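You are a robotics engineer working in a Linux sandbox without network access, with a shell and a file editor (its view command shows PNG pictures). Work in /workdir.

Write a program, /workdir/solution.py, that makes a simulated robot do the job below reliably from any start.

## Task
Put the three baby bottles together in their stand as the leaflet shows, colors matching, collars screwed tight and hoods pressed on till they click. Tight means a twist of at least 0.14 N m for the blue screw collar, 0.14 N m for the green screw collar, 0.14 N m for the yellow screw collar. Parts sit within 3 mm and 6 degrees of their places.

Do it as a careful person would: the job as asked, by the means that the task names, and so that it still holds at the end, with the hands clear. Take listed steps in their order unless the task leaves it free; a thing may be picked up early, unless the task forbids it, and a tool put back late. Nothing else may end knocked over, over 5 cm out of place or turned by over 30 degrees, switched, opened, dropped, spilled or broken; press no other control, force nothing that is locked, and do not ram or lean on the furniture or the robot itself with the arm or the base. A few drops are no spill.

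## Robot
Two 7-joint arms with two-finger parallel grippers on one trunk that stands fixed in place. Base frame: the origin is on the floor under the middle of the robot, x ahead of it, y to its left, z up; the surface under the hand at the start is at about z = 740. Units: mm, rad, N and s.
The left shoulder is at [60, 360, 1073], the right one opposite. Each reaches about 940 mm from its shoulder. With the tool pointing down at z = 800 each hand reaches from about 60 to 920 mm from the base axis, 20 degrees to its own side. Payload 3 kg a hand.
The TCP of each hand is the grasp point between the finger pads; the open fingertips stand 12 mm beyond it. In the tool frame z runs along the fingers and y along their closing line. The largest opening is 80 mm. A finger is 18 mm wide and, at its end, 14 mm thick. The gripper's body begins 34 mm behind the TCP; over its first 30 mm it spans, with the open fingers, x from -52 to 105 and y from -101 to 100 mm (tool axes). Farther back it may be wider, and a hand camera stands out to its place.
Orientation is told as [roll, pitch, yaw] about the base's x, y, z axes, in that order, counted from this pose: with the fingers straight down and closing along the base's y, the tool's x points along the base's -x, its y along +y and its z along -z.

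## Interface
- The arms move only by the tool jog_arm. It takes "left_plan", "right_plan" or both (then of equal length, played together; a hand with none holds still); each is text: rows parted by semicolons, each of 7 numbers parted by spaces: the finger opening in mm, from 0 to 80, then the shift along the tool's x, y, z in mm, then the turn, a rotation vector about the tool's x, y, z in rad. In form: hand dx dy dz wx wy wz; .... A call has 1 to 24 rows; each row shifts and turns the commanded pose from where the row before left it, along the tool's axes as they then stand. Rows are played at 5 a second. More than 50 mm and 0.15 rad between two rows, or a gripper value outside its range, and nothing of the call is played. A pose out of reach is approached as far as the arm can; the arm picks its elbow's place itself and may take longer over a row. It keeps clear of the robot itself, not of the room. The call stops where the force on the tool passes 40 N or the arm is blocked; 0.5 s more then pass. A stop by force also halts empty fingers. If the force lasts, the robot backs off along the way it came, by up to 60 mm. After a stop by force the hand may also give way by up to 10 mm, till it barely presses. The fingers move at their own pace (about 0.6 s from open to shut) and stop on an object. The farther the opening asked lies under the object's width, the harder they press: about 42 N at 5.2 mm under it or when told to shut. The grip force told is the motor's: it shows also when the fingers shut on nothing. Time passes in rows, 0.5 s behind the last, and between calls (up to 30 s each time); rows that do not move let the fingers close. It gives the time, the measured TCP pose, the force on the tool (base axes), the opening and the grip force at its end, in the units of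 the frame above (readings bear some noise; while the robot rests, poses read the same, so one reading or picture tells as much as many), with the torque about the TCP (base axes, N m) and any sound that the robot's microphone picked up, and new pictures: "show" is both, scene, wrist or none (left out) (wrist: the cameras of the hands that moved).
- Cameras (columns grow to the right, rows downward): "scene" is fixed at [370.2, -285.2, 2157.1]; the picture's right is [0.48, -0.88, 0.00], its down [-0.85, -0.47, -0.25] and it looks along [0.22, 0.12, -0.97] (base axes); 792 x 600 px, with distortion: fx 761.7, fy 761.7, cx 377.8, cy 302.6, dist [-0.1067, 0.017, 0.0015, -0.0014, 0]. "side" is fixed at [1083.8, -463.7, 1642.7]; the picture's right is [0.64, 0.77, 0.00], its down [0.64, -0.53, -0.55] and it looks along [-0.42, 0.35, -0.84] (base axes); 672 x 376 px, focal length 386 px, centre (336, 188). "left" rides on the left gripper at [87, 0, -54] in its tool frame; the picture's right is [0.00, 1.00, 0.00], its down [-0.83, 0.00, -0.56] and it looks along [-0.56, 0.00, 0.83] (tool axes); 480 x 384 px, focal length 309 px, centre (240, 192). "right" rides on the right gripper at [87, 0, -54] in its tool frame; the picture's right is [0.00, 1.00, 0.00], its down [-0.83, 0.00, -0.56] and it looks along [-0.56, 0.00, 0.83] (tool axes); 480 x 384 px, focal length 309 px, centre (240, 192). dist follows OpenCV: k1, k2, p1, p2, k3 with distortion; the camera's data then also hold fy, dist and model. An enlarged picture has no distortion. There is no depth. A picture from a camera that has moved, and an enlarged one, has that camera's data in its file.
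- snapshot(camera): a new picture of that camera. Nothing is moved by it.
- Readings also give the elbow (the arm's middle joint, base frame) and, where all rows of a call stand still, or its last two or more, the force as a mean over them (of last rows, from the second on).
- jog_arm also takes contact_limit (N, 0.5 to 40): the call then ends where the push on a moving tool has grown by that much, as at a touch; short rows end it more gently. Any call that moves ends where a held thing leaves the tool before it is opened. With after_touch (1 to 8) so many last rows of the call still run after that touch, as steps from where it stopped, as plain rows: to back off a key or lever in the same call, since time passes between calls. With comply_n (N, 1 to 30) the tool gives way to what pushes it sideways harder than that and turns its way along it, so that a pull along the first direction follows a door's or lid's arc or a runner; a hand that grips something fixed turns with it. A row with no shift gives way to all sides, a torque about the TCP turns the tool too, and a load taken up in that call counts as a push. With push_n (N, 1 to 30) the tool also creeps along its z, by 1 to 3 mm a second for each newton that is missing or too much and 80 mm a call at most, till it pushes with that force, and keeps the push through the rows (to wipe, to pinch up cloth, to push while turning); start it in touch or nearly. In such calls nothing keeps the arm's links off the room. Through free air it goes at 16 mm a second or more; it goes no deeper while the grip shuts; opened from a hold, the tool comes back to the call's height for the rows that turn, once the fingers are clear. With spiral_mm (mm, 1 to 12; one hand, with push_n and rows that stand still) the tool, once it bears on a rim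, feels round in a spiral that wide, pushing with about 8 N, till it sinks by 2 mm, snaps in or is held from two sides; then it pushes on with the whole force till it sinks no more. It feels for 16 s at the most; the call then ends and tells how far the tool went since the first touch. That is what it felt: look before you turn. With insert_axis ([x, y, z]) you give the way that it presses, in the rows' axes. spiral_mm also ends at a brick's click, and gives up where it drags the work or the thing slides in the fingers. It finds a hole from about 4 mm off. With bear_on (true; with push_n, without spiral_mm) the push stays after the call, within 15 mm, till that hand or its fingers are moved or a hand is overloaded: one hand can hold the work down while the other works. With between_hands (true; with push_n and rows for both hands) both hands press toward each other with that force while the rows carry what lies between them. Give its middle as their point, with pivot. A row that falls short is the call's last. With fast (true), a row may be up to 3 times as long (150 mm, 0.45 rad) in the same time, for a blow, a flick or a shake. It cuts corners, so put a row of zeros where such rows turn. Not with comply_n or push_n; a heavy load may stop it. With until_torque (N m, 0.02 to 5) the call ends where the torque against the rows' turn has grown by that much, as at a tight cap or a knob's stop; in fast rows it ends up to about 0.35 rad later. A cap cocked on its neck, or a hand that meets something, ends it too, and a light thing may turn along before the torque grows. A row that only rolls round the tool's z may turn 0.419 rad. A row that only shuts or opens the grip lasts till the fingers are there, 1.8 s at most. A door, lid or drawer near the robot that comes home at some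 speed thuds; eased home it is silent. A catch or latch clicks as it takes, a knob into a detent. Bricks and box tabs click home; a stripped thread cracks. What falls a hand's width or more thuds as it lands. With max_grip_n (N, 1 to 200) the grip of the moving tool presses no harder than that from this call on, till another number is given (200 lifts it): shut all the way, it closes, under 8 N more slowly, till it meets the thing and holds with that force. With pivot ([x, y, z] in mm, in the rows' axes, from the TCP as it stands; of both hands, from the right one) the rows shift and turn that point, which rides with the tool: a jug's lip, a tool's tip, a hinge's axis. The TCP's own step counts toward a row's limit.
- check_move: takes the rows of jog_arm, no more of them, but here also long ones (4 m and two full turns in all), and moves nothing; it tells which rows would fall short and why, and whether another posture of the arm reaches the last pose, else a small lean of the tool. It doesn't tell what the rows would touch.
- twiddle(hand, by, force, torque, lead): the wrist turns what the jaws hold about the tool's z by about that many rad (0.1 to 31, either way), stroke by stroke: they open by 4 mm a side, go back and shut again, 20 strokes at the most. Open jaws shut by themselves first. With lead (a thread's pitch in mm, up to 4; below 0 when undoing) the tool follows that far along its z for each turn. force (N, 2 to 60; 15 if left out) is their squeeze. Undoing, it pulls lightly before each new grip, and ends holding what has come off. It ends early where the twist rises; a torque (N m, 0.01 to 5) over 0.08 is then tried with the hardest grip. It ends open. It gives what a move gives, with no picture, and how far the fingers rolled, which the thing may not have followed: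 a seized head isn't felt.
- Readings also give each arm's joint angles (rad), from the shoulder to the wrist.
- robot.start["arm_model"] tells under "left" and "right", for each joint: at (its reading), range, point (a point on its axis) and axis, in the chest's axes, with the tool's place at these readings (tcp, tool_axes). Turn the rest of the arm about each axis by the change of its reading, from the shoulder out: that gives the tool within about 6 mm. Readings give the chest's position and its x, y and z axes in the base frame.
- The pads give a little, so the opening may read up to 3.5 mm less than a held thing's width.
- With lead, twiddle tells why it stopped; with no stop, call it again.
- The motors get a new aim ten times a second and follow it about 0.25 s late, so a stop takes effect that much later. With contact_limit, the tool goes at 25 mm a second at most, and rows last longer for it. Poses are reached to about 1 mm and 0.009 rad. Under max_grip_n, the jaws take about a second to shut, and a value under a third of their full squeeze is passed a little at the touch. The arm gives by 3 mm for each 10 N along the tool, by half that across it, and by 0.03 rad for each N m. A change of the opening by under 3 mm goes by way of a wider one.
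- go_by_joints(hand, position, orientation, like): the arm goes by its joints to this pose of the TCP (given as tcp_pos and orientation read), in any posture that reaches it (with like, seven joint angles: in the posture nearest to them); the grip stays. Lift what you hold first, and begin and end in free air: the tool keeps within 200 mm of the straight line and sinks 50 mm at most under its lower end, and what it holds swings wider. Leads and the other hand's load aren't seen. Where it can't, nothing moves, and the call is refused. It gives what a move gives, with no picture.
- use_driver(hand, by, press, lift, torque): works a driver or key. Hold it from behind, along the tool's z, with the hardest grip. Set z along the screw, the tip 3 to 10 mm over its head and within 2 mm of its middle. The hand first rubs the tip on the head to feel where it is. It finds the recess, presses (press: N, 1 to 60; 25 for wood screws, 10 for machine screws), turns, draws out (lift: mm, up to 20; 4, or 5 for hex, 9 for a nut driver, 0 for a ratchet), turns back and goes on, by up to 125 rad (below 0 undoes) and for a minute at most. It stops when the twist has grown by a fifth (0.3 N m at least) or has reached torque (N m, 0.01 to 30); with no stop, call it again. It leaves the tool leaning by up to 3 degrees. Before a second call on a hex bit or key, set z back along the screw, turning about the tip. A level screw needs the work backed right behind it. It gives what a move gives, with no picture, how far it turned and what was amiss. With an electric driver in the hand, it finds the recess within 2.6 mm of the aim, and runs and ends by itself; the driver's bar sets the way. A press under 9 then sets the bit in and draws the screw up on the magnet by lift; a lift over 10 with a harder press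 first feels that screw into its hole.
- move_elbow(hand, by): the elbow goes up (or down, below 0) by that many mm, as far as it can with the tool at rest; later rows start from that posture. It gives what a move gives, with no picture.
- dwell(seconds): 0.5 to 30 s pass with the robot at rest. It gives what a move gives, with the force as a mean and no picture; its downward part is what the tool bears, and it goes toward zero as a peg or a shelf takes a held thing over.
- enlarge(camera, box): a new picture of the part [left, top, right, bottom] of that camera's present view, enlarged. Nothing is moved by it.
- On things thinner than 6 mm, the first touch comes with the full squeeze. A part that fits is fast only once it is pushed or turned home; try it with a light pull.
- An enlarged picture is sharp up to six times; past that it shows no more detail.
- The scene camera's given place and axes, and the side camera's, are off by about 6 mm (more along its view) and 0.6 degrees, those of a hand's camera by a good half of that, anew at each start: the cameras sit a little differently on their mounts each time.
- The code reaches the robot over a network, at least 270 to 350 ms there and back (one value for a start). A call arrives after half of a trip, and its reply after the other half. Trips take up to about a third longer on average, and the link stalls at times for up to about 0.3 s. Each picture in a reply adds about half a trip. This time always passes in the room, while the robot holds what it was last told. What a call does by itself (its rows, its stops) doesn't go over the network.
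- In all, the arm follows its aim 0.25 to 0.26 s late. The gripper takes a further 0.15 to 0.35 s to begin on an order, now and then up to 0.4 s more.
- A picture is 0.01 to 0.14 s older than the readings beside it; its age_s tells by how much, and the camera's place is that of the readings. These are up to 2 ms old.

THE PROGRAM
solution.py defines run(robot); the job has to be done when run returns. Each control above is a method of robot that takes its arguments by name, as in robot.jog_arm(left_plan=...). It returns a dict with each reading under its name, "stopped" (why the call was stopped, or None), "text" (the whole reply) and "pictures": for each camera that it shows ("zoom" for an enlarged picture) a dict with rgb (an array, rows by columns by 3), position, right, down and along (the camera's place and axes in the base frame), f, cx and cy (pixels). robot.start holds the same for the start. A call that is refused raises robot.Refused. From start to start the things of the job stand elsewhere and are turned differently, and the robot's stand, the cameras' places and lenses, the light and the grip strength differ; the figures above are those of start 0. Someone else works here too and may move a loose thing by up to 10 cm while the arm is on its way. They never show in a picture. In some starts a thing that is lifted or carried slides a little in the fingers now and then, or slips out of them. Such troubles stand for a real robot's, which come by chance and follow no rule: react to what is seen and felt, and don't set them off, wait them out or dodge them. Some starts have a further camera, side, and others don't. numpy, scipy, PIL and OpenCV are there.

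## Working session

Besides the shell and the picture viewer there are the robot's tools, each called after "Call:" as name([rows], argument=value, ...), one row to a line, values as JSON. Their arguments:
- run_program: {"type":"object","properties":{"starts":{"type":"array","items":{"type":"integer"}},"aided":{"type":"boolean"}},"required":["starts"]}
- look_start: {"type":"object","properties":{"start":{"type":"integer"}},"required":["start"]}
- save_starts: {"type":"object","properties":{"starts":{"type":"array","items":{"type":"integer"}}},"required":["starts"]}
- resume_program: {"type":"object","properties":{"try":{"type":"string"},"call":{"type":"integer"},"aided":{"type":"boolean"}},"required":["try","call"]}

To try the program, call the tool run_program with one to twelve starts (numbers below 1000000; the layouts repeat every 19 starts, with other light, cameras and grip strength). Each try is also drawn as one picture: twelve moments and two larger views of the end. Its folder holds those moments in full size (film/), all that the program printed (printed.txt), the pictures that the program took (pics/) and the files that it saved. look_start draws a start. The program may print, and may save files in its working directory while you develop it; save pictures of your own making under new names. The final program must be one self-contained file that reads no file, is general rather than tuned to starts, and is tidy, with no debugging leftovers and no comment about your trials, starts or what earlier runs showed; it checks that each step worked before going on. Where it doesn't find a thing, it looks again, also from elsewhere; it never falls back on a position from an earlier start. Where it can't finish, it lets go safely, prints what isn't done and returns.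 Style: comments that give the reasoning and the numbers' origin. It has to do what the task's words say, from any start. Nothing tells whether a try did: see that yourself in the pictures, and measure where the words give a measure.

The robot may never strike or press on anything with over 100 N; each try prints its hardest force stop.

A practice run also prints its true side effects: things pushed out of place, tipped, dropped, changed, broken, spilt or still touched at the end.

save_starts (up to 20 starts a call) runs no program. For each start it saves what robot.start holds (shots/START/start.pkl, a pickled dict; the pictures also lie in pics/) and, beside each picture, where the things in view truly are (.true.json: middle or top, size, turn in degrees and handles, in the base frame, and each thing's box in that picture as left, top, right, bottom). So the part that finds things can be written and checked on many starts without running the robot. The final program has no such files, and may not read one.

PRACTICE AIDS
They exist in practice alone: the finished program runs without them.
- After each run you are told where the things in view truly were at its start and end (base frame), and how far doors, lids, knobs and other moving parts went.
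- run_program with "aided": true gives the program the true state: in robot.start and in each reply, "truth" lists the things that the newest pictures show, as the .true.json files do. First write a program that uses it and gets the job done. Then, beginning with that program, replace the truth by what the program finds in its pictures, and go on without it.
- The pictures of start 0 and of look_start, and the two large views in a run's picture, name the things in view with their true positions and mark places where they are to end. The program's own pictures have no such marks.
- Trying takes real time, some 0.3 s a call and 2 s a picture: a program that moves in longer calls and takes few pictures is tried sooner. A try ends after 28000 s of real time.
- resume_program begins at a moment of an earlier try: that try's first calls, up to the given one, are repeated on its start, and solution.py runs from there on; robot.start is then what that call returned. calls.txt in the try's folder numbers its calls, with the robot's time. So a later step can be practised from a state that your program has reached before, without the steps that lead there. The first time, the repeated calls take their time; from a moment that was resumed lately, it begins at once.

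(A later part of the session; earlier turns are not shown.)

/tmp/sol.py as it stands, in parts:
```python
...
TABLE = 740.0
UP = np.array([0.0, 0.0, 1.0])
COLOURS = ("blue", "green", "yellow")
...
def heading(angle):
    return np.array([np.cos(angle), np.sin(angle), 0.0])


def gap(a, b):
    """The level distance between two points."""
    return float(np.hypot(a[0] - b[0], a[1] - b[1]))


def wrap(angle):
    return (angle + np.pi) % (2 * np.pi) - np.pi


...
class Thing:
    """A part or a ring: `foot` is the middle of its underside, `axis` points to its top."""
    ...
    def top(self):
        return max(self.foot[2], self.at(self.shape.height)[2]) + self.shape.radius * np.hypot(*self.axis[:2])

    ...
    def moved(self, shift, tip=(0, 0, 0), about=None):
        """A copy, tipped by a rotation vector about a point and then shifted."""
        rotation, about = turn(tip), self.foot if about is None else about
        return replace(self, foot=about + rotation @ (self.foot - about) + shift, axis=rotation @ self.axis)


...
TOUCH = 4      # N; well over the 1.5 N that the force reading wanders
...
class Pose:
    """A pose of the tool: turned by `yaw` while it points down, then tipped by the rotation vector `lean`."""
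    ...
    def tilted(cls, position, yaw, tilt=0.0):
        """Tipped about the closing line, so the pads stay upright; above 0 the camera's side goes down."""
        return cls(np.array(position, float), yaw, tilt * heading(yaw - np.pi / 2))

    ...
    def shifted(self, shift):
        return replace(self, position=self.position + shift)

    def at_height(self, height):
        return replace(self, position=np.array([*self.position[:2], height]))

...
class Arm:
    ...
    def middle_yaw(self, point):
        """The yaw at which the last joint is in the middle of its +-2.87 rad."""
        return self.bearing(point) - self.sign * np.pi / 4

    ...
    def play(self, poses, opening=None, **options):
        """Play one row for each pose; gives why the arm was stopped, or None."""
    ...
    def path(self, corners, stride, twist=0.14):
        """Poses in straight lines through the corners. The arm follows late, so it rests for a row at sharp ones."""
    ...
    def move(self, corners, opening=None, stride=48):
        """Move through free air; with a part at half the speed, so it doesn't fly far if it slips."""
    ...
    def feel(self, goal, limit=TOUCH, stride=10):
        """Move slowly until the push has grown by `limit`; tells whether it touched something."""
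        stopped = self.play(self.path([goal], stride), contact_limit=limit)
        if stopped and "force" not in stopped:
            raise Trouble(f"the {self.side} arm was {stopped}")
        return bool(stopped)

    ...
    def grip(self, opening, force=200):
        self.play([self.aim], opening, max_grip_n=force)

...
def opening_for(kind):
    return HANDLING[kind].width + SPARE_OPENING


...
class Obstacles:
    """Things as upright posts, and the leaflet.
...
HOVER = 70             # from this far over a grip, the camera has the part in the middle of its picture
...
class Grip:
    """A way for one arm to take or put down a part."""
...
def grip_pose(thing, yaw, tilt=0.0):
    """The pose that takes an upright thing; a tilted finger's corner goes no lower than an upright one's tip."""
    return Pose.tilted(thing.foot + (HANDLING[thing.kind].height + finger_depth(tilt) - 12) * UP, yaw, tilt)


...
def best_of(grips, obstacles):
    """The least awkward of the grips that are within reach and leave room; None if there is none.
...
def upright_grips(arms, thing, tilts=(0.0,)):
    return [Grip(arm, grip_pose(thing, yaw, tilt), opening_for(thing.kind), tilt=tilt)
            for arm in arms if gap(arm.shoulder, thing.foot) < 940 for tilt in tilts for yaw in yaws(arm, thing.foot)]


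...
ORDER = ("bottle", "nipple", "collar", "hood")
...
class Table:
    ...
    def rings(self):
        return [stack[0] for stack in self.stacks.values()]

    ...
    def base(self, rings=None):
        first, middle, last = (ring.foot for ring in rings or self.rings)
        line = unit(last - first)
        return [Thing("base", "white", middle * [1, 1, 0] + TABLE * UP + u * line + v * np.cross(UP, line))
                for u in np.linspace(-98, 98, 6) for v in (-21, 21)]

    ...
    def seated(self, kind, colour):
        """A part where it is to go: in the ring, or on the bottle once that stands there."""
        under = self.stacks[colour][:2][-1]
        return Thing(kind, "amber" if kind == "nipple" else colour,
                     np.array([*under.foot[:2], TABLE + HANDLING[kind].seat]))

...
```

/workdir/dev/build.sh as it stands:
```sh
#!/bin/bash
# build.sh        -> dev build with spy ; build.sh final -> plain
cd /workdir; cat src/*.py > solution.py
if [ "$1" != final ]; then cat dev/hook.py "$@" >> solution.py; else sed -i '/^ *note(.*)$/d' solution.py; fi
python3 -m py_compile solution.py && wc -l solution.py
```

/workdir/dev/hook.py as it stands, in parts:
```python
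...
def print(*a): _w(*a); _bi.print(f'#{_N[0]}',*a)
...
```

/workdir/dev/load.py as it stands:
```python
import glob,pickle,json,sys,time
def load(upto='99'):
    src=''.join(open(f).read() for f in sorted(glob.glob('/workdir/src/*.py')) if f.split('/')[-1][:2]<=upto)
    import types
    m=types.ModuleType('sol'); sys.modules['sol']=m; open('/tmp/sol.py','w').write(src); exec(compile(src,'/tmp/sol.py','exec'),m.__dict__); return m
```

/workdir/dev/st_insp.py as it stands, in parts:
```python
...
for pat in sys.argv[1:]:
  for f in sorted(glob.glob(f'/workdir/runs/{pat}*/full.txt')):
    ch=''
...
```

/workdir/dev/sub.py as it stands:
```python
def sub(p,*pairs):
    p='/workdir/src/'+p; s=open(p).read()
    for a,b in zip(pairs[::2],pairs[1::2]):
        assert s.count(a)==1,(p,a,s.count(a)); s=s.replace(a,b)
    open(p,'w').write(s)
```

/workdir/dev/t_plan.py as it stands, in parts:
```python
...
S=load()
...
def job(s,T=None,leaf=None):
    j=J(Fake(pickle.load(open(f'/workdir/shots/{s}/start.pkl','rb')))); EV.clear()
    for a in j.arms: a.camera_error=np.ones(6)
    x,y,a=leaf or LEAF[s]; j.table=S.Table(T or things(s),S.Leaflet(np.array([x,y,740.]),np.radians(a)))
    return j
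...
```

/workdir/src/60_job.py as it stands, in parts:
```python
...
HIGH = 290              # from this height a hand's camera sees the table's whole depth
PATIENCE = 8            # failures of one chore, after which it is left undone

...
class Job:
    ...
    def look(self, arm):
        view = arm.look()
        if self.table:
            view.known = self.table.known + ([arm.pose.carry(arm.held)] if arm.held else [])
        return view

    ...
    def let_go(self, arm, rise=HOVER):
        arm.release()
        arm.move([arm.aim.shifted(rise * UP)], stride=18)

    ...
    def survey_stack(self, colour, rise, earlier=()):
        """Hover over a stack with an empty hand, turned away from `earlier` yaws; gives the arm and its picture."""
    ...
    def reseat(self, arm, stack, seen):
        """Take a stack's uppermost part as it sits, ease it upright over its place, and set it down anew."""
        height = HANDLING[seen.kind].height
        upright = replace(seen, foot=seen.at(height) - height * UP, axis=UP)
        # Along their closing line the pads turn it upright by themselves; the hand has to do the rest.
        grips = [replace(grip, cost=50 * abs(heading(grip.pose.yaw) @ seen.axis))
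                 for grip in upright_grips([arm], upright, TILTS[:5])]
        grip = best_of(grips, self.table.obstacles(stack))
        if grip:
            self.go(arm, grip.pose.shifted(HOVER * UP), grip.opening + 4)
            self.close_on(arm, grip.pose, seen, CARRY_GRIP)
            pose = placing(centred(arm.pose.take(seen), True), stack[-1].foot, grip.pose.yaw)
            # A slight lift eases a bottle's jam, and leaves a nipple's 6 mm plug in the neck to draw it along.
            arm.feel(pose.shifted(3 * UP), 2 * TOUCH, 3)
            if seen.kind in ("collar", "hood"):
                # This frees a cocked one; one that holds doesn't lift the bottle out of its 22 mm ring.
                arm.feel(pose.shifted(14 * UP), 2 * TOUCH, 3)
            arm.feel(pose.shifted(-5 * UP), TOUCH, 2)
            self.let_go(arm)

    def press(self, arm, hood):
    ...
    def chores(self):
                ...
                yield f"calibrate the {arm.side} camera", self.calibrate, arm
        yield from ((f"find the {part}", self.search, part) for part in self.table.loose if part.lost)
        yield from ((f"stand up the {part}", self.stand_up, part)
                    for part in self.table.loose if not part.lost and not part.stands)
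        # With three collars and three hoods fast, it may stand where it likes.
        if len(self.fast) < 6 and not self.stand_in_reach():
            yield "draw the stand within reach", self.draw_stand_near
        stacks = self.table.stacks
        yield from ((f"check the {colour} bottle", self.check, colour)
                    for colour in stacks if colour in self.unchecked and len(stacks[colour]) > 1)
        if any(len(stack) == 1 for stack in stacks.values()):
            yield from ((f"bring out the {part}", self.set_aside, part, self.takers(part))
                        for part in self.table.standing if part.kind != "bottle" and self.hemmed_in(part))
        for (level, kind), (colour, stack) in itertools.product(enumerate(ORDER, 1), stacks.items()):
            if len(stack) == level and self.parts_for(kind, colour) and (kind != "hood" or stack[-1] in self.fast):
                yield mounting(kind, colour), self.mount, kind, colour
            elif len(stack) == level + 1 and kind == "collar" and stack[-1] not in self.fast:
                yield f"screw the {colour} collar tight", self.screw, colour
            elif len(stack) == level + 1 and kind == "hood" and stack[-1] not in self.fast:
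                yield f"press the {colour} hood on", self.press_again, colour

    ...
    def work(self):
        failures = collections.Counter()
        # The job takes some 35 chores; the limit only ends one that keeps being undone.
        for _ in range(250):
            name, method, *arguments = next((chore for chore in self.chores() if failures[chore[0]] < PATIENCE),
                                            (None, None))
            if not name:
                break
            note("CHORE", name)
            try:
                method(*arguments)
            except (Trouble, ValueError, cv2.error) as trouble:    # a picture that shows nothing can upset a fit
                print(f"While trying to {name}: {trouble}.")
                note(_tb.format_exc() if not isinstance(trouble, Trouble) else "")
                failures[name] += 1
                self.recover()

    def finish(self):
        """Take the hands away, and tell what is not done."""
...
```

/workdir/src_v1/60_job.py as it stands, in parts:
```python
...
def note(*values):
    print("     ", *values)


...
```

```bash
cd /workdir/dev; cat t_plan.py; cat hook.py; python3 -c "
import pickle
b=pickle.load(open('/tmp/bad1.pkl','rb'))+pickle.load(open('/tmp/bad2.pkl','rb'))
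for x in sorted(b,key=lambda x:x[2]): print(x)
"
```

```text
# offline: run the planning only, with true places and teleporting parts
import sys; sys.path.insert(0,'/workdir/dev')
from load import *; from lay import truth
import numpy as np
from dataclasses import replace
S=load()
LEAF={0:(936,5,2),1:(928,-168,0),2:(980,-100,12),3:(842,-84,5),4:(900,-108,-8.5),5:(896,-124,1),6:(978,-131,9),7:(970,-103,-14),8:(1000,61,3),9:(909,11,11),10:(896,74,14),11:(953,-50,3),12:(900,-133,13),13:(889,76,-16),14:(940,-31,0),15:(918,-49,13.5),16:(894,-40,15),17:(855,-64,-2),18:(949,106,11)}
def things(s):
    T=[]
    for t in truth(s):
        n=t['name']; p=np.array([*t['centre'][:2],740.])
        if 'stand' in n:
            a=np.radians(t['yaw'])
            for i,c in enumerate(S.COLOURS): T.append(S.Thing('ring',c,p+[(i-1)*76*np.cos(a),(i-1)*76*np.sin(a),6]))
        elif 'leaflet' not in n and 'brush' not in n:
            kind='bottle' if 'baby bottle' in n else n.split()[-1]
            T.append(S.Thing(kind,'amber' if kind=='nipple' else n.split()[0],p))
    return T
class Fake:
    def __init__(s,st): s.start=st
EV=[]
def play(a,poses,opening=None,**o):
    if opening is not None: a.opening=opening
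    if o.get('push_n'): a.heard='snap'
    for p in poses:
        if a.reserve(p)<0: EV.append(f'OUTOFREACH {p.position.round()} {a.reserve(p):.0f}'); break
    a.pose=a.aim=poses[-1]
    if 'until_torque' in o: return 'torque'
S.Arm.play=play; S.Arm.raise_elbow=lambda a:None; S.Arm.look=lambda a:None
S.Table.notice=lambda s,v:list(s.loose); S.Table.follow_stand=lambda s,v,c=None:True
S.Table.inspect=lambda s,v,c,level=-1:s.stacks[c][level]
import traceback; S._tb=traceback; S.settle=lambda v,p:(p,1); S.note=lambda *a:None
S.print=lambda *a: EV.append(' '.join(a)) if not a[0].startswith('All') else None
class J(S.Job):
    def look(s,arm): return None
    def check_grip(s,*a): return True
    def close_on(s,arm,pose,part,*a,**k):
        arm.pose=arm.aim=pose; arm.opening=0; arm.width=47; t=np.linalg.norm(pose.lean); room=s.table.obstacles([part]+[x for st in s.table.stacks.values() if part in st for x in st]).room(arm,pose,S.opening_for(part.kind))
        if t>.01 or room<9 or part.kind=='ring': EV.append(f'{part.colour[0]}{part.kind[0].upper()}{arm.side[0]} t{t:.2f} room{room:.0f}')
    def lower(s,arm,foot,yaw,entry,beyond):
        arm.pose=arm.aim=S.placing(arm.held,foot,yaw)
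        if foot[2]==740: EV.append(f'{arm.held.colour[0]}{arm.held.kind[0].upper()}->{int(foot[0])},{int(foot[1])}')
        return 0
    def screw(s,c): s.survey_stack(c,31); s.fast.add(s.table.stacks[c][-1])
    def recover(s): s.unchecked=set(S.COLOURS)
mv=S.Table.move_stand
def move_stand(t,shift,angle): EV.append(f'STAND {np.round(shift[:2])} {angle:.2f}'); mv(t,shift,angle)
S.Table.move_stand=move_stand
def job(s,T=None,leaf=None):
    j=J(Fake(pickle.load(open(f'/workdir/shots/{s}/start.pkl','rb')))); EV.clear()
    for a in j.arms: a.camera_error=np.ones(6)
    x,y,a=leaf or LEAF[s]; j.table=S.Table(T or things(s),S.Leaflet(np.array([x,y,740.]),np.radians(a)))
    return j
if __name__=='__main__':
  for s in map(int,sys.argv[1:]) if sys.argv[1:] else range(19):
    j=job(s); t0=time.time()
    j.work(); j.finish()
    print(s,f'{time.time()-t0:.0f}s','; '.join(dict.fromkeys(EV)))


# ---------------- dev hook (never in the final program)
import pickle as _pk, time as _tm, traceback as _tb, sys as _sys, builtins as _bi
_F=open('full.txt','w'); _N=[0]
def _w(*a): _bi.print(*a,file=_F,flush=True)
def note(*a): _w('     ',*a)
def print(*a): _w(*a); _bi.print(f'#{_N[0]}',*a)
def _nm(n): return n.replace('baby ','').replace('screw ','').replace('bottle h','h').replace('bottle n','n')
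class _Spy:
    def __init__(s, robot):
        s.r=robot; s.start=robot.start; s.Refused=robot.Refused; s.log=[s.pack('start',{},robot.start)]; s.n=0; s.seen=[]; s.last=robot.start; s.tr(robot.start,False)
    def pack(s,name,kw,r):
        r=dict(r); r['pictures']={c:{**p,'rgb':cv2.imencode('.png',p['rgb'])[1]} for c,p in r.get('pictures',{}).items()}
        return name,kw,r
    def tr(s,r,pr=True):
        out=[]; free=list(range(len(s.seen))); T=r.get('truth') or []
        pairs=sorted((np.abs(s.seen[i][1]-[*t['centre'],t['tilt']]).max(),k,i) for k,t in enumerate(T) for i in free if s.seen[i][0]==t['name'])
        done=set()
        for d,k,i in pairs:
            if k in done or i not in free: continue
            t=T[k]
            if 'nipple' in t['name'] and d>5 and sum('nipple' in x[0] for x in s.seen)<3: continue
            done.add(k); free.remove(i); v=np.array([*t['centre'],t['tilt']])
            if d>1.5:
                txt=f"{_nm(t['name'])} {[int(c) for c in t['centre']]} t{t['tilt']:.0f}"+(f" y{t['yaw']:.0f}" if 'stand' in t['name'] else '')
                out.append(txt)
                if d>9 and pr and all(np.linalg.norm(v[:3]-s.last[h+'_tcp_pos'])>(110 if 'stand' in t['name'] else 55) for h in ('left','right')): print('EVENT',[int(c) for c in s.seen[i][1]],'->',txt)
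                s.seen[i][1]=v
        for k,t in enumerate(T):
            if k not in done: s.seen.append([t['name'],np.array([*t['centre'],t['tilt']])])
        if out and pr: _w('   T:',' | '.join(out))
    def __getattr__(s,name):
        def call(**kw):
            r=getattr(s.r,name)(**kw); s.n+=1; _N[0]=s.n; s.log.append(s.pack(name,kw,r))
            if 'left_tcp_pos' in r: s.last=r
            if name=='jog_arm':
                for h in ('left','right'):
                    if h+'_plan' not in kw: continue
                    extra=[l for l in r['text'].split('\n') if not l.startswith(('left_','right_','chest','clock','left joints allow','right joints allow')) and l!=r['stopped']]
                    o={k:v for k,v in kw.items() if 'plan' not in k}
                    _w(f"#{s.n} t={r['clock']} {_sys._getframe(2).f_code.co_name}/{_sys._getframe(3).f_code.co_name} {h[0]} n={kw[h+'_plan'].count(';')+1} {o or ''} p={r[h+'_tcp_pos']} o={r[h+'_orientation']} F={r[h+'_contact_force']} Tz={r[h+'_torque'][2]} w={r[h+'_width']}",extra or '',('STOP '+r['stopped'][:210]) if r['stopped'] else '')
            else: _w(f"#{s.n} {name} {kw}", r['text'][:200] if name=='check_move' else '')
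            s.tr(r)
            return r
        return call
_run=run
def run(robot):
    spy=_Spy(robot); t0=_tm.process_time(); w0=_tm.time()
    try: _run(spy)
    except Exception: print(_tb.format_exc()[-900:])
    finally:
        _pk.dump(spy.log,open('log.pkl','wb')); print('cpu',round(_tm.process_time()-t0),'wall',round(_tm.time()-w0))
(3, 'bottle', 'leaflet', [945.0, -350.0], 885)
(5, 'collar', 'leaflet', [895.0, 135.0], 865)
(2, 'nipple', 'reach', [930.0, -70.0], 917)
(2, 'nipple', 'reach', [907.0, -17.0], 914)
(3, 'collar', 'reach', [945.0, 239.0], 893)
(4, 'nipple', 'reach', [869.0, -0.0], 885)
(6, 'collar', 'reach', [994.0, -430.0], 936)
(6, 'collar', 'reach', [951.0, -526.0], 907)
(6, 'collar', 'reach', [978.0, -569.0], 941)
(7, 'bottle', 'reach', [953.0, 93.0], 932)
(8, 'collar', 'reach', [934.0, 139.0], 902)
(8, 'collar', 'reach', [925.0, 57.0], 916)
(8, 'hood', 'reach', [960.0, 414.0], 902)
(9, 'collar', 'reach', [971.0, -316.0], 912)
(9, 'collar', 'reach', [967.0, -263.0], 912)
(11, 'nipple', 'reach', [913.0, -68.0], 902)
(14, 'bottle', 'reach', [895.0, -14.0], 904)
(18, 'nipple', 'reach', [901.0, -3.0], 913)
(18, 'nipple', 'reach', [883.0, -11.0], 894)
(18, 'hood', 'reach', [966.0, 407.0], 907)
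(18, 'hood', 'reach', [945.0, 489.0], 895)
(2, 'nipple', 'reach', [932.0, -69.0], 919)
(3, 'collar', 'reach', [937.0, 234.0], 886)
(6, 'collar', 'reach', [998.0, -463.0], 944)
(8, 'collar', 'reach', [952.0, 96.0], 930)
(8, 'collar', 'reach', [903.0, 84.0], 887)
(8, 'hood', 'reach', [944.0, 389.0], 884)
(8, 'hood', 'reach', [996.0, 360.0], 936)
(11, 'nipple', 'reach', [916.0, 68.0], 905)
(11, 'nipple', 'reach', [923.0, -0.0], 935)
(11, 'nipple', 'reach', [920.0, 67.0], 909)
(11, 'collar', 'reach', [911.0, -86.0], 894)
(11, 'collar', 'reach', [891.0, -16.0], 900)
(14, 'collar', 'reach', [904.0, -104.0], 882)
(18, 'nipple', 'reach', [891.0, -29.0], 894)
(18, 'hood', 'reach', [977.0, 423.0], 919)
(1, 'nipple', 'stand', [840.0, -56.0], 837)
(1, 'nipple', 'stand', [834.0, -36.0], 839)
(2, 'nipple', 'stand', [871.0, -69.0], 861)
(2, 'nipple', 'stand', [825.0, -102.0], 808)
(2, 'hood', 'stand', [885.0, 93.0], 867)
(7, 'nipple', 'stand', [867.0, -142.0], 836)
(7, 'nipple', 'stand', [914.0, -215.0], 866)
(7, 'nipple', 'stand', [883.0, -237.0], 832)
(7, 'collar', 'stand', [835.0, -46.0], 836)
(11, 'nipple', 'stand', [888.0, 69.0], 878)
(11, 'nipple', 'stand', [865.0, 58.0], 859)
(11, 'nipple', 'stand', [872.0, 40.0], 873)
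(11, 'collar', 'stand', [886.0, -66.0], 877)
(11, 'collar', 'stand', [879.0, -153.0], 845)
(11, 'collar', 'stand', [884.0, -131.0], 856)
(11, 'hood', 'stand', [905.0, 133.0], 875)
(13, 'nipple', 'stand', [800.0, -1.0], 823)
(13, 'nipple', 'stand', [841.0, 96.0], 825)
(14, 'collar', 'stand', [824.0, -42.0], 827)
(14, 'collar', 'stand', [850.0, -41.0], 852)
(14, 'collar', 'stand', [878.0, -162.0], 842)
(18, 'nipple', 'stand', [813.0, -52.0], 814)
(1, 'nipple', 'stand', [876.0, -23.0], 882)
(2, 'nipple', 'stand', [857.0, 40.0], 859)
(2, 'nipple', 'stand', [865.0, -116.0], 841)
(2, 'nipple', 'stand', [901.0, -92.0], 882)
(7, 'nipple', 'stand', [812.0, -91.0], 799)
(7, 'nipple', 'stand', [859.0, -114.0], 836)
(7, 'nipple', 'stand', [886.0, -162.0], 850)
(7, 'nipple', 'stand', [892.0, -264.0], 837)
(10, 'collar', 'stand', [849.0, 24.0], 858)
(10, 'collar', 'stand', [860.0, 19.0], 870)
(11, 'nipple', 'stand', [872.0, 75.0], 861)
(11, 'collar', 'stand', [886.0, -59.0], 879)
(13, 'nipple', 'stand', [864.0, 111.0], 841)
(13, 'nipple', 'stand', [845.0, 96.0], 828)
(13, 'nipple', 'stand', [802.0, -1.0], 824)
(13, 'nipple', 'stand', [843.0, 87.0], 829)
(14, 'collar', 'stand', [901.0, -128.0], 873)
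(18, 'nipple', 'stand', [818.0, -18.0], 832)
(18, 'nipple', 'stand', [865.0, 19.0], 874)
```

```bash
cd /workdir/dev; cat > t_mc2.py <<'EOF'
import t_plan as P, sys, collections, pickle, itertools, time
from t_plan import S, np, replace
b=pickle.load(open('/tmp/bad1.pkl','rb'))+pickle.load(open('/tmp/bad2.pkl','rb'))
for s,kind,r,xy,d in sorted(b,key=lambda x:x[2]):
    j=P.job(s); T=j.table
    q=S.Thing(kind,'amber' if kind=='nipple' else 'blue',np.array([*xy,740.]))
    fixed=T.rings+T.base()
    if kind!='bottle': fixed+=[T.seated(x,c) for c in T.stacks for x in ('bottle','nipple')]
    g=S.upright_grips(j.arms,q,S.TILTS); t0=time.time()
    out=None
    if r=='stand':
        for dist in (15,30,45,60,80,100):
            for a in np.arange(8)*np.pi/4:
                sh=dist*S.heading(a)
                if S.best_of(g,S.Obstacles([f.moved(sh) for f in fixed],T.leaflet)): out=(dist,round(np.degrees(a))); break
            if out: break
    # desperate tier
    g2=[S.Grip(arm,S.grip_pose(q,yaw,tilt),S.opening_for(kind)-4,tilt=tilt) for arm in j.arms if S.gap(arm.shoulder,q.foot)<990 for tilt in np.arange(-1.0,1.01,0.05) for yaw in arm.middle_yaw(q.foot)+np.linspace(-2.55,2.55,69)]
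    d2=S.best_of(g2,S.Obstacles(fixed,T.leaflet))
    print(s,kind,r,xy,d,out,d2 and round(d2.tilt,2),f'{time.time()-t0:.0f}s',flush=True)
EOF
timeout 560 python3 t_mc2.py
```

```text
3 bottle leaflet [945.0, -350.0] 885 None 1.0 1s
5 collar leaflet [895.0, 135.0] 865 None None 2s
2 nipple reach [930.0, -70.0] 917 None None 2s
2 nipple reach [907.0, -17.0] 914 None None 2s
3 collar reach [945.0, 239.0] 893 None None 1s
4 nipple reach [869.0, -0.0] 885 None None 2s
6 collar reach [994.0, -430.0] 936 None None 1s
6 collar reach [951.0, -526.0] 907 None None 1s
6 collar reach [978.0, -569.0] 941 None None 1s
7 bottle reach [953.0, 93.0] 932 None None 1s
8 collar reach [934.0, 139.0] 902 None None 1s
8 collar reach [925.0, 57.0] 916 None None 2s
8 hood reach [960.0, 414.0] 902 None None 1s
9 collar reach [971.0, -316.0] 912 None None 1s
9 collar reach [967.0, -263.0] 912 None None 1s
11 nipple reach [913.0, -68.0] 902 None None 1s
14 bottle reach [895.0, -14.0] 904 None 0.85 1s
18 nipple reach [901.0, -3.0] 913 None None 2s
18 nipple reach [883.0, -11.0] 894 None None 2s
18 hood reach [966.0, 407.0] 907 None None 1s
18 hood reach [945.0, 489.0] 895 None None 1s
2 nipple reach [932.0, -69.0] 919 None None 2s
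3 collar reach [937.0, 234.0] 886 None None 1s
6 collar reach [998.0, -463.0] 944 None None 1s
8 collar reach [952.0, 96.0] 930 None None 1s
8 collar reach [903.0, 84.0] 887 None None 1s
8 hood reach [944.0, 389.0] 884 None -0.75 0s
8 hood reach [996.0, 360.0] 936 None None 1s
11 nipple reach [916.0, 68.0] 905 None None 2s
11 nipple reach [923.0, -0.0] 935 None None 2s
11 nipple reach [920.0, 67.0] 909 None None 2s
11 collar reach [911.0, -86.0] 894 None None 1s
11 collar reach [891.0, -16.0] 900 None None 2s
14 collar reach [904.0, -104.0] 882 None None 2s
18 nipple reach [891.0, -29.0] 894 None None 2s
18 hood reach [977.0, 423.0] 919 None None 1s
1 nipple stand [840.0, -56.0] 837 (80, 180) None 16s
1 nipple stand [834.0, -36.0] 839 (30, 225) None 8s
2 nipple stand [871.0, -69.0] 861 None None 15s
2 nipple stand [825.0, -102.0] 808 (30, 180) None 9s
2 hood stand [885.0, 93.0] 867 (15, 225) None 3s
7 nipple stand [867.0, -142.0] 836 (80, 135) None 10s
7 nipple stand [914.0, -215.0] 866 None None 8s
7 nipple stand [883.0, -237.0] 832 (60, 180) None 10s
7 collar stand [835.0, -46.0] 836 (45, 225) None 10s
11 nipple stand [888.0, 69.0] 878 (60, 270) None 6s
11 nipple stand [865.0, 58.0] 859 (80, 270) None 10s
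11 nipple stand [872.0, 40.0] 873 (100, 270) None 11s
11 collar stand [886.0, -66.0] 877 (100, 90) None 9s
11 collar stand [879.0, -153.0] 845 (15, 45) None 2s
11 collar stand [884.0, -131.0] 856 (45, 45) None 4s
11 hood stand [905.0, 133.0] 875 (15, 270) -0.85 2s
13 nipple stand [800.0, -1.0] 823 (100, 180) None 26s
13 nipple stand [841.0, 96.0] 825 (15, 180) 0.2 3s
14 collar stand [824.0, -42.0] 827 None None 19s
14 collar stand [850.0, -41.0] 852 None None 14s
14 collar stand [878.0, -162.0] 842 (60, 90) None 8s
18 nipple stand [813.0, -52.0] 814 (30, 180) None 10s
1 nipple stand [876.0, -23.0] 882 None None 10s
2 nipple stand [857.0, 40.0] 859 (100, 225) None 12s
2 nipple stand [865.0, -116.0] 841 (30, 135) None 6s
2 nipple stand [901.0, -92.0] 882 (80, 90) None 5s
7 nipple stand [812.0, -91.0] 799 (30, 135) None 9s
7 nipple stand [859.0, -114.0] 836 (100, 135) None 17s
7 nipple stand [886.0, -162.0] 850 (100, 135) None 11s
7 nipple stand [892.0, -264.0] 837 (60, 180) None 7s
10 collar stand [849.0, 24.0] 858 (45, 135) None 7s
10 collar stand [860.0, 19.0] 870 None None 12s
11 nipple stand [872.0, 75.0] 861 (60, 270) None 8s
11 collar stand [886.0, -59.0] 879 (100, 90) None 10s
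13 nipple stand [864.0, 111.0] 841 (60, 225) None 12s
13 nipple stand [845.0, 96.0] 828 (15, 180) 0.2 3s
13 nipple stand [802.0, -1.0] 824 (100, 180) None 24s
13 nipple stand [843.0, 87.0] 829 (15, 225) 0.2 3s
14 collar stand [901.0, -128.0] 873 None None 5s
18 nipple stand [818.0, -18.0] 832 (80, 135) None 14s
18 nipple stand [865.0, 19.0] 874 None None 9s
```

```bash
cd /workdir; grep -H EVENT runs/*/full.txt | grep -v -e ' t[1-9][0-9]' | awk -F: '{print $1, $2}' | sed 's/runs\///; s/\/full.txt//' | grep -v -e '^0[23][0-9]_start14 ' | head -70; ls runs | tail -30
```

```text
019_start0 EVENT [677, -126, 761, 0] -> nipple [663, -77, 761] t0
019_start4 EVENT [696, 175, 748, 0] -> green collar [782, 219, 748] t0
019_start6 EVENT [791, -87, 754, 0] -> bottle stand [705, -100, 754] t0 y40
020_start13 EVENT [597, 264, 810, 0] -> blue bottle [632, 246, 794] t0
020_start3 EVENT [620, 13, 919, 58] -> nipple [611, 14, 761] t1
020_start4 EVENT [695, 201, 798, 14] -> blue bottle [706, 210, 795] t2
020_start4 EVENT [689, -295, 818, 74] -> nipple [693, -325, 762] t3
020_start7 EVENT [737, -387, 798, 14] -> yellow bottle [745, -377, 794] t0
021_start2 EVENT [748, -109, 800, 0] -> yellow bottle [804, -217, 795] t3
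021_start6 EVENT [819, 80, 808, 0] -> blue bottle [743, 37, 835] t1
021_start6 EVENT [741, 37, 835, 6] -> blue bottle [742, 38, 796] t6
022_start1 EVENT [676, 112, 748, 0] -> green collar [693, 169, 748] t0
022_start1 EVENT [693, 169, 748, 0] -> green collar [701, 194, 748] t0
022_start2 EVENT [614, -83, 748, 0] -> yellow collar [624, 3, 748] t0
022_start6 EVENT [757, -413, 776, 0] -> nipple [764, -314, 761] t0
023_start13 EVENT [703, 27, 803, 10] -> green bottle [703, 20, 800] t0
023_start13 EVENT [703, 41, 871, 12] -> nipple [703, 21, 869] t0
023_start13 EVENT [677, 24, 872, 12] -> nipple [687, 24, 871] t8
023_start13 EVENT [680, 24, 862, 12] -> green collar [690, 24, 860] t8
023_start13 EVENT [705, 25, 754, 0] -> bottle stand [713, 35, 754] t0 y-91
023_start13 EVENT [700, 20, 803, 10] -> green bottle [710, 31, 803] t7
023_start13 EVENT [714, 27, 803, 10] -> green bottle [714, 35, 800] t0
023_start13 EVENT [715, 19, 854, 10] -> green collar [714, 35, 852] t0
023_start13 EVENT [715, 15, 871, 10] -> nipple [714, 35, 869] t0
023_start13 EVENT [720, 29, 803, 12] -> green bottle [713, 35, 800] t0
023_start13 EVENT [729, 23, 854, 11] -> green collar [713, 35, 852] t0
023_start13 EVENT [731, 21, 871, 12] -> nipple [713, 35, 869] t0
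023_start16 EVENT [707, -31, 800, 0] -> green bottle [706, -17, 803] t9
023_start16 EVENT [679, -19, 872, 12] -> nipple [689, -19, 871] t8
023_start16 EVENT [703, -34, 854, 9] -> green collar [702, -20, 852] t0
023_start16 EVENT [704, -36, 871, 9] -> nipple [702, -19, 869] t0
023_start16 EVENT [708, -25, 803, 10] -> green bottle [701, -20, 800] t0
023_start16 EVENT [716, -30, 854, 10] -> green collar [701, -20, 852] t0
023_start16 EVENT [719, -31, 871, 10] -> nipple [701, -19, 869] t0
023_start3 EVENT [682, -41, 873, 12] -> nipple [692, -43, 871] t8
023_start3 EVENT [704, -43, 800, 0] -> green bottle [706, -57, 803] t9
023_start3 EVENT [705, -51, 754, 0] -> bottle stand [702, -40, 754] t0 y-103
023_start3 EVENT [706, -57, 803, 9] -> green bottle [704, -45, 802] t7
023_start3 EVENT [694, -26, 754, 0] -> bottle stand [685, -14, 754] t0 y-103
023_start3 EVENT [700, -31, 803, 10] -> green bottle [688, -19, 803] t8
023_start3 EVENT [685, -14, 754, 0] -> bottle stand [679, -3, 754] t0 y-103
023_start3 EVENT [688, -19, 803, 8] -> green bottle [682, -7, 803] t8
023_start3 EVENT [679, -3, 754, 0] -> bottle stand [671, 7, 754] t0 y-102
023_start3 EVENT [682, -7, 803, 8] -> green bottle [674, 3, 802] t7
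023_start3 EVENT [682, 8, 804, 12] -> green bottle [672, 8, 800] t0
023_start3 EVENT [693, 9, 855, 12] -> green collar [672, 8, 852] t0
023_start3 EVENT [696, 10, 872, 12] -> nipple [672, 9, 869] t0
023_start3 EVENT [681, 20, 803, 10] -> green bottle [672, 6, 803] t9
023_start3 EVENT [672, 6, 803, 9] -> green bottle [665, -4, 803] t6
023_start3 EVENT [663, -9, 800, 0] -> green bottle [662, 4, 803] t9
024_start12 EVENT [699, -259, 848, 0] -> yellow bottle [700, -255, 800] t0
024_start12 EVENT [698, -179, 847, 0] -> green bottle [700, -180, 800] t0
024_start12 EVENT [692, -179, 803, 10] -> green bottle [700, -180, 800] t0
024_start12 EVENT [697, -256, 924, 0] -> yellow collar [700, -256, 858] t0
024_start12 EVENT [702, -179, 909, 0] -> green collar [700, -180, 858] t0
024_start12 EVENT [709, -178, 804, 11] -> green bottle [700, -179, 800] t0
024_start12 EVENT [719, -176, 855, 11] -> green collar [700, -179, 852] t0
024_start12 EVENT [723, -176, 871, 11] -> nipple [700, -179, 869] t0
024_start12 EVENT [692, -180, 803, 10] -> green bottle [700, -179, 800] t0
024_start12 EVENT [684, -181, 854, 10] -> green collar [700, -179, 852] t0
024_start12 EVENT [682, -181, 871, 10] -> nipple [701, -179, 869] t0
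024_start12 EVENT [720, -406, 748, 0] -> blue collar [663, -445, 748] t0
024_start12 EVENT [705, -253, 938, 1] -> yellow hood [703, -254, 878] t0
024_start15 EVENT [747, -155, 851, 0] -> yellow bottle [749, -153, 800] t0
024_start15 EVENT [755, -79, 835, 0] -> green bottle [756, -77, 800] t0
024_start15 EVENT [565, -245, 767, 59] -> nipple [542, -255, 761] t0
024_start15 EVENT [755, -151, 919, 0] -> yellow collar [751, -152, 858] t0
024_start15 EVENT [742, -409, 748, 0] -> blue collar [650, -388, 748] t0
024_start15 EVENT [768, 4, 933, 0] -> blue hood [766, 5, 878] t0
024_start17 EVENT [697, 91, 845, 0] -> blue bottle [700, 96, 800] t0
029_start105
029_start107
029_start108
029_start109
029_start110
029_start111
029_start112
029_start113
030_start304
030_start305
030_start306
030_start307
030_start308
030_start309
030_start310
030_start311
031_start2
031_start4
032_start0
032_start2
032_start5
032_start6
033_start0
033_start310
033_start5
033_start6
034_start12
034_start14
034_start15
034_start3
```

```bash
cd /workdir; cat dev/y3.py; cat dev/v.sh; grep -n -e CHORE -e misplaced -e 'While' -e KNOCK -e EVENT runs/034_start3/full.txt | cut -c1-150 | head -90
```

```text
# drops over the stack, and knocks
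def _run(robot):
    job=Job(robot); sp=robot.start['truth']
    st=[t for t in sp if 'stand' in t['name']][0]; k=int(st['centre'][0]+st['centre'][1]); rng=np.random.default_rng(k)
    chores=job.chores; done=[]; dropped=[]
    lower=job.lower
    def lower2(arm,foot,yaw,entry,beyond):
        if foot[2]>TABLE+3 and dropped.count(arm.held.kind)<2 and str(arm.held)+str(foot[:2].round(-1)) not in dropped:
            dropped.extend([arm.held.kind,str(arm.held)+str(foot[:2].round(-1))])
            arm.move([arm.aim.shifted(np.array([*rng.normal(0,1.5,2),-rng.uniform(0,22)]))])
            print('DROP',arm.held); h=arm.held; arm.held=None; arm.grip(min(arm.width+12,80)); arm.move([arm.aim.shifted(10*UP)]); arm.grip(0,25); arm.held=h
            raise Trouble('dropped on purpose')
        return lower(arm,foot,yaw,entry,beyond)
    job.lower=lower2
    def knock(colour,angle):
        stack=job.table.stacks[colour]; top=stack[-1]; arm,_=job.survey_stack(colour,HOVER)
        d=heading(angle); z=TABLE+{'bottle':105,'nipple':126,'collar':128,'hood':135}[top.kind]
        yaw=arm.middle_yaw(top.foot)+wrap(2*(angle-arm.middle_yaw(top.foot)))/2
        r={'bottle':20,'nipple':14,'collar':20,'hood':23}[top.kind]
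        p=Pose.tilted([*(top.foot-(r+9+4)*d)[:2],z],yaw)
        arm.move([p.at_height(TABLE+200)],0); arm.move([p],stride=15)
        arm.move([p.shifted((z-TABLE)/5.6*d)],stride=12); arm.move([p.shifted(10*d),p.shifted(10*d).at_height(TABLE+200)],stride=20)
        arm.grip(60); job.unchecked[colour]=2; note('KNOCKED',colour,top.kind,angle); job.look(arm)
    def mine():
        if job.table:
            c=list(job.table.stacks)[1]; s=job.table.stacks[c]
            stage={2:'bottle',4:'screw' if s[-1] in job.fast else None}.get(len(s))
            if stage and not set(job.unchecked)-{x for x in COLOURS if len(job.table.stacks[x])==1} and done.count(stage)<2 and not any(a.held for a in job.arms):
                done.append(stage); line=job.table.rings[2].foot-job.table.rings[0].foot
                yield 'knock',knock,c,np.arctan2(line[1],line[0])+np.pi/2+rng.uniform(-.7,.7)+np.pi*len(done)
        yield from chores()
    job.chores=mine
    try: job.work()
    finally: job.chores=chores; job.finish()
#!/bin/bash
# v.sh RUN_START from to [width]: compact view of full.txt between call numbers, e.g. v.sh 19_4 10 50
d=/workdir/runs/$(printf %03d $((10#${1%_*})))_start${1#*_}
awk -v a=${2:-0} -v b=${3:-99999} '/^#/{n=substr($1,2)+0} n>=a&&n<=b' $d/full.txt | sed "s/ snapshot {'camera': '\(.\)[a-z]*'}/ pic \1/; s/{'contact_limit': \([0-9]*\)}/cl\1/; s/'//g; s/, /,/g; s/stopped in row \([0-9]*\) ([a-z]* hand): the/r\1/; s/; the commanded pose.*//; s/ on the tool changed by as much as was asked//; s/ \+$//; s/  */ /g; s/ t=[0-9.]*//; s/max_grip_n/g/" | tr '\n' '~' | sed 's/~ T:/ |/g' | tr '~' '\n' | cut -c1-${4:-220}
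1:      CHORE find the stand and the parts
16:      CHORE calibrate the right camera
31:      CHORE calibrate the left camera
47:      CHORE put the yellow bottle in its ring
70:EVENT [687, -115, 840, 0] -> yellow bottle [689, -115, 800] t0
74:While trying to put the yellow bottle in its ring: dropped on purpose.
80:      CHORE check the yellow bottle
89:      CHORE put the green bottle in its ring
136:EVENT [705, -40, 837, 0] -> green bottle [707, -41, 800] t0
140:While trying to put the green bottle in its ring: dropped on purpose.
146:      CHORE check the yellow bottle
155:      CHORE check the green bottle
165:      CHORE knock
176:      KNOCKED green bottle 6.232860983865828
178:      CHORE check the green bottle
192:      misplaced [ 6.9 -0.9  5.7] [ 0.15 -0.01  0.99] 0.8
204:While trying to check the green bottle: the green bottle wasn't seen to sit in its place.
208:      CHORE check the yellow bottle
217:      CHORE check the green bottle
226:      CHORE knock
236:      KNOCKED green bottle 9.823080777927435
238:      CHORE check the green bottle
251:      misplaced [-3.1 -3.6  6.2] [-0.14 -0.06  0.99] 0.7
263:While trying to check the green bottle: the green bottle wasn't seen to sit in its place.
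267:      CHORE check the yellow bottle
276:      CHORE check the green bottle
289:      misplaced [-2.4 -2.5  5.9] [-0.14 -0.04  0.99] 0.73
299:While trying to check the green bottle: the green bottle wasn't seen to sit in its place.
303:      CHORE check the yellow bottle
312:      CHORE check the green bottle
325:      misplaced [-2.4 -2.4  5.7] [-0.13 -0.03  0.99] 0.75
338:While trying to check the green bottle: the green bottle wasn't seen to sit in its place.
342:      CHORE check the yellow bottle
351:      CHORE check the green bottle
360:      CHORE put the blue bottle in its ring
388:      CHORE check the blue bottle
393:      CHORE put the nipple on the yellow bottle
418:While trying to put the nipple on the yellow bottle: dropped on purpose.
424:      CHORE check the yellow bottle
433:      CHORE check the green bottle
442:      CHORE check the blue bottle
453:      CHORE put the nipple on the green bottle
474:EVENT [700, -38, 904, 0] -> nipple [813, -59, 761] t0
478:While trying to put the nipple on the green bottle: dropped on purpose.
484:      CHORE check the yellow bottle
494:      CHORE check the green bottle
507:      misplaced [12.  14.4 -1.5] [0.03 0.04 1.  ] 0.07
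508:While trying to check the green bottle: the nipple wasn't seen to sit in its place.
512:      CHORE find the nipple
523:      CHORE check the yellow bottle
532:      CHORE check the green bottle
541:      CHORE check the blue bottle
551:      CHORE put the nipple on the green bottle
582:      CHORE check the green bottle
587:      CHORE put the nipple on the blue bottle
588:While trying to put the nipple on the blue bottle: no hand could get at the nipple.
592:      CHORE check the yellow bottle
602:      CHORE check the green bottle
611:      CHORE check the blue bottle
621:      CHORE put the nipple on the blue bottle
622:While trying to put the nipple on the blue bottle: no hand could get at the nipple.
626:      CHORE check the yellow bottle
636:      CHORE check the green bottle
645:      CHORE check the blue bottle
656:      CHORE put the nipple on the blue bottle
657:While trying to put the nipple on the blue bottle: no hand could get at the nipple.
661:      CHORE check the yellow bottle
671:      CHORE check the green bottle
680:      CHORE check the blue bottle
690:      CHORE put the nipple on the blue bottle
691:While trying to put the nipple on the blue bottle: no hand could get at the nipple.
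695:      CHORE check the yellow bottle
705:      CHORE check the green bottle
714:      CHORE check the blue bottle
725:      CHORE put the nipple on the blue bottle
726:While trying to put the nipple on the blue bottle: no hand could get at the nipple.
730:      CHORE check the yellow bottle
740:      CHORE check the green bottle
749:      CHORE check the blue bottle
759:      CHORE put the nipple on the blue bottle
760:While trying to put the nipple on the blue bottle: no hand could get at the nipple.
764:      CHORE check the yellow bottle
775:      CHORE check the green bottle
784:      CHORE check the blue bottle
795:      CHORE put the nipple on the blue bottle
796:While trying to put the nipple on the blue bottle: no hand could get at the nipple.
800:      CHORE check the yellow bottle
810:      CHORE check the green bottle
819:      CHORE check the blue bottle
829:      CHORE put the nipple on the blue bottle
```

```bash
cd /workdir/dev; python3 - <<'EOF'
from sub import sub
sub('60_job.py',
'''PATIENCE = 8            # failures of one chore, after which it is left undone''',
'''PATIENCE = 8            # failures of one chore in a row, after which it is left undone''',
'''        yield from ((f"check the {colour} bottle", self.check, colour)
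                    for colour in stacks if colour in self.unchecked and len(stacks[colour]) > 1)
''','''        doubtful = [colour for colour in stacks if colour in self.unchecked and len(stacks[colour]) > 1]
        yield from ((f"check the {colour} bottle", self.check, colour) for colour in doubtful)
''',
'''        for (level, kind), (colour, stack) in itertools.product(enumerate(ORDER, 1), stacks.items()):
            if len(stack) == level and''','''        for (level, kind), (colour, stack) in itertools.product(enumerate(ORDER, 1), stacks.items()):
            if colour in doubtful:
                continue
            if len(stack) == level and''',
'''                method(*arguments)
            except''','''                method(*arguments)
                failures[name] = 0
            except''',
'''            # A slight lift eases a bottle's jam, and leaves a nipple's 6 mm plug in the neck to draw it along.
            arm.feel(pose.shifted(3 * UP), 2 * TOUCH, 3)
            if seen.kind in ("collar", "hood"):
                # This frees a cocked one; one that holds doesn't lift the bottle out of its 22 mm ring.
                arm.feel(pose.shifted(14 * UP), 2 * TOUCH, 3)
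            arm.feel(pose.shifted(-5 * UP), TOUCH, 2)
            self.let_go(arm)
''','''            if gap(seen.middle, stack[-1].middle) > 5 or seen.kind == "bottle":
                # The bottle leans. Unless it is pushed down, the light stand slides before the jam gives.
                arm.play([arm.aim] * 3 + arm.path([pose.at_height(arm.aim.position[2])], 3), push_n=8)
            else:
                # The part is cocked. A lift frees it; one that holds doesn't take the bottle out of its 22 mm ring.
                arm.feel(pose.shifted(14 * UP), 2 * TOUCH, 3)
                arm.feel(pose.shifted(-5 * UP), TOUCH, 2)
            self.let_go(arm)
''')
EOF
cat > y4.py <<'EOF'
# knocks only
def _run(robot):
    job=Job(robot); sp=robot.start['truth']
    st=[t for t in sp if 'stand' in t['name']][0]; k=int(st['centre'][0]+st['centre'][1]); rng=np.random.default_rng(k)
    chores=job.chores; done=[]
    def knock(colour,angle):
        stack=job.table.stacks[colour]; top=stack[-1]; arm,_=job.survey_stack(colour,HOVER)
        d=heading(angle); z=TABLE+{'bottle':105,'nipple':105,'collar':128,'hood':135}[top.kind]
        yaw=arm.middle_yaw(top.foot)+wrap(2*(angle-arm.middle_yaw(top.foot)))/2
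        if top.kind=='nipple': z=TABLE+124
        r={'bottle':20,'nipple':14,'collar':20,'hood':23}[top.kind]
        p=Pose.tilted([*(top.foot-(r+9+4)*d)[:2],z],yaw)
        arm.move([p.at_height(TABLE+200)],0); arm.move([p],stride=15)
        arm.move([p.shifted((z-TABLE)/5.6*d)],stride=12); arm.move([p.shifted(10*d),p.shifted(10*d).at_height(TABLE+200)],stride=20)
        arm.grip(60); job.unchecked[colour]=2; note('KNOCKED',colour,top.kind,angle); job.look(arm)
    def mine():
        if job.table:
            c=list(job.table.stacks)[1]; s=job.table.stacks[c]
            stage={2:'bottle',3:'nipple',4:'screw' if s[-1] in job.fast else None}.get(len(s))
            if stage and not set(job.unchecked)-{x for x in COLOURS if len(job.table.stacks[x])==1} and not any(a.held for a in job.arms):
              if done.count(stage)<{'bottle':3,'nipple':1,'screw':3}[stage]:
                done.append(stage); line=job.table.rings[2].foot-job.table.rings[0].foot
                yield 'knock',knock,c,np.arctan2(line[1],line[0])+np.pi/2+rng.uniform(-.7,.7)+np.pi*len(done)
              elif stage=='screw': return
        for ch in chores():
            if ch[1]==job.mount and ch[3]!=c or ch[1]==job.set_aside and False: continue
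            yield ch
    job.chores=mine
    try: job.work()
    finally: job.chores=chores; job.finish()
EOF
cd ..; dev/build.sh dev/y4.py
```

```text
2172 solution.py
```

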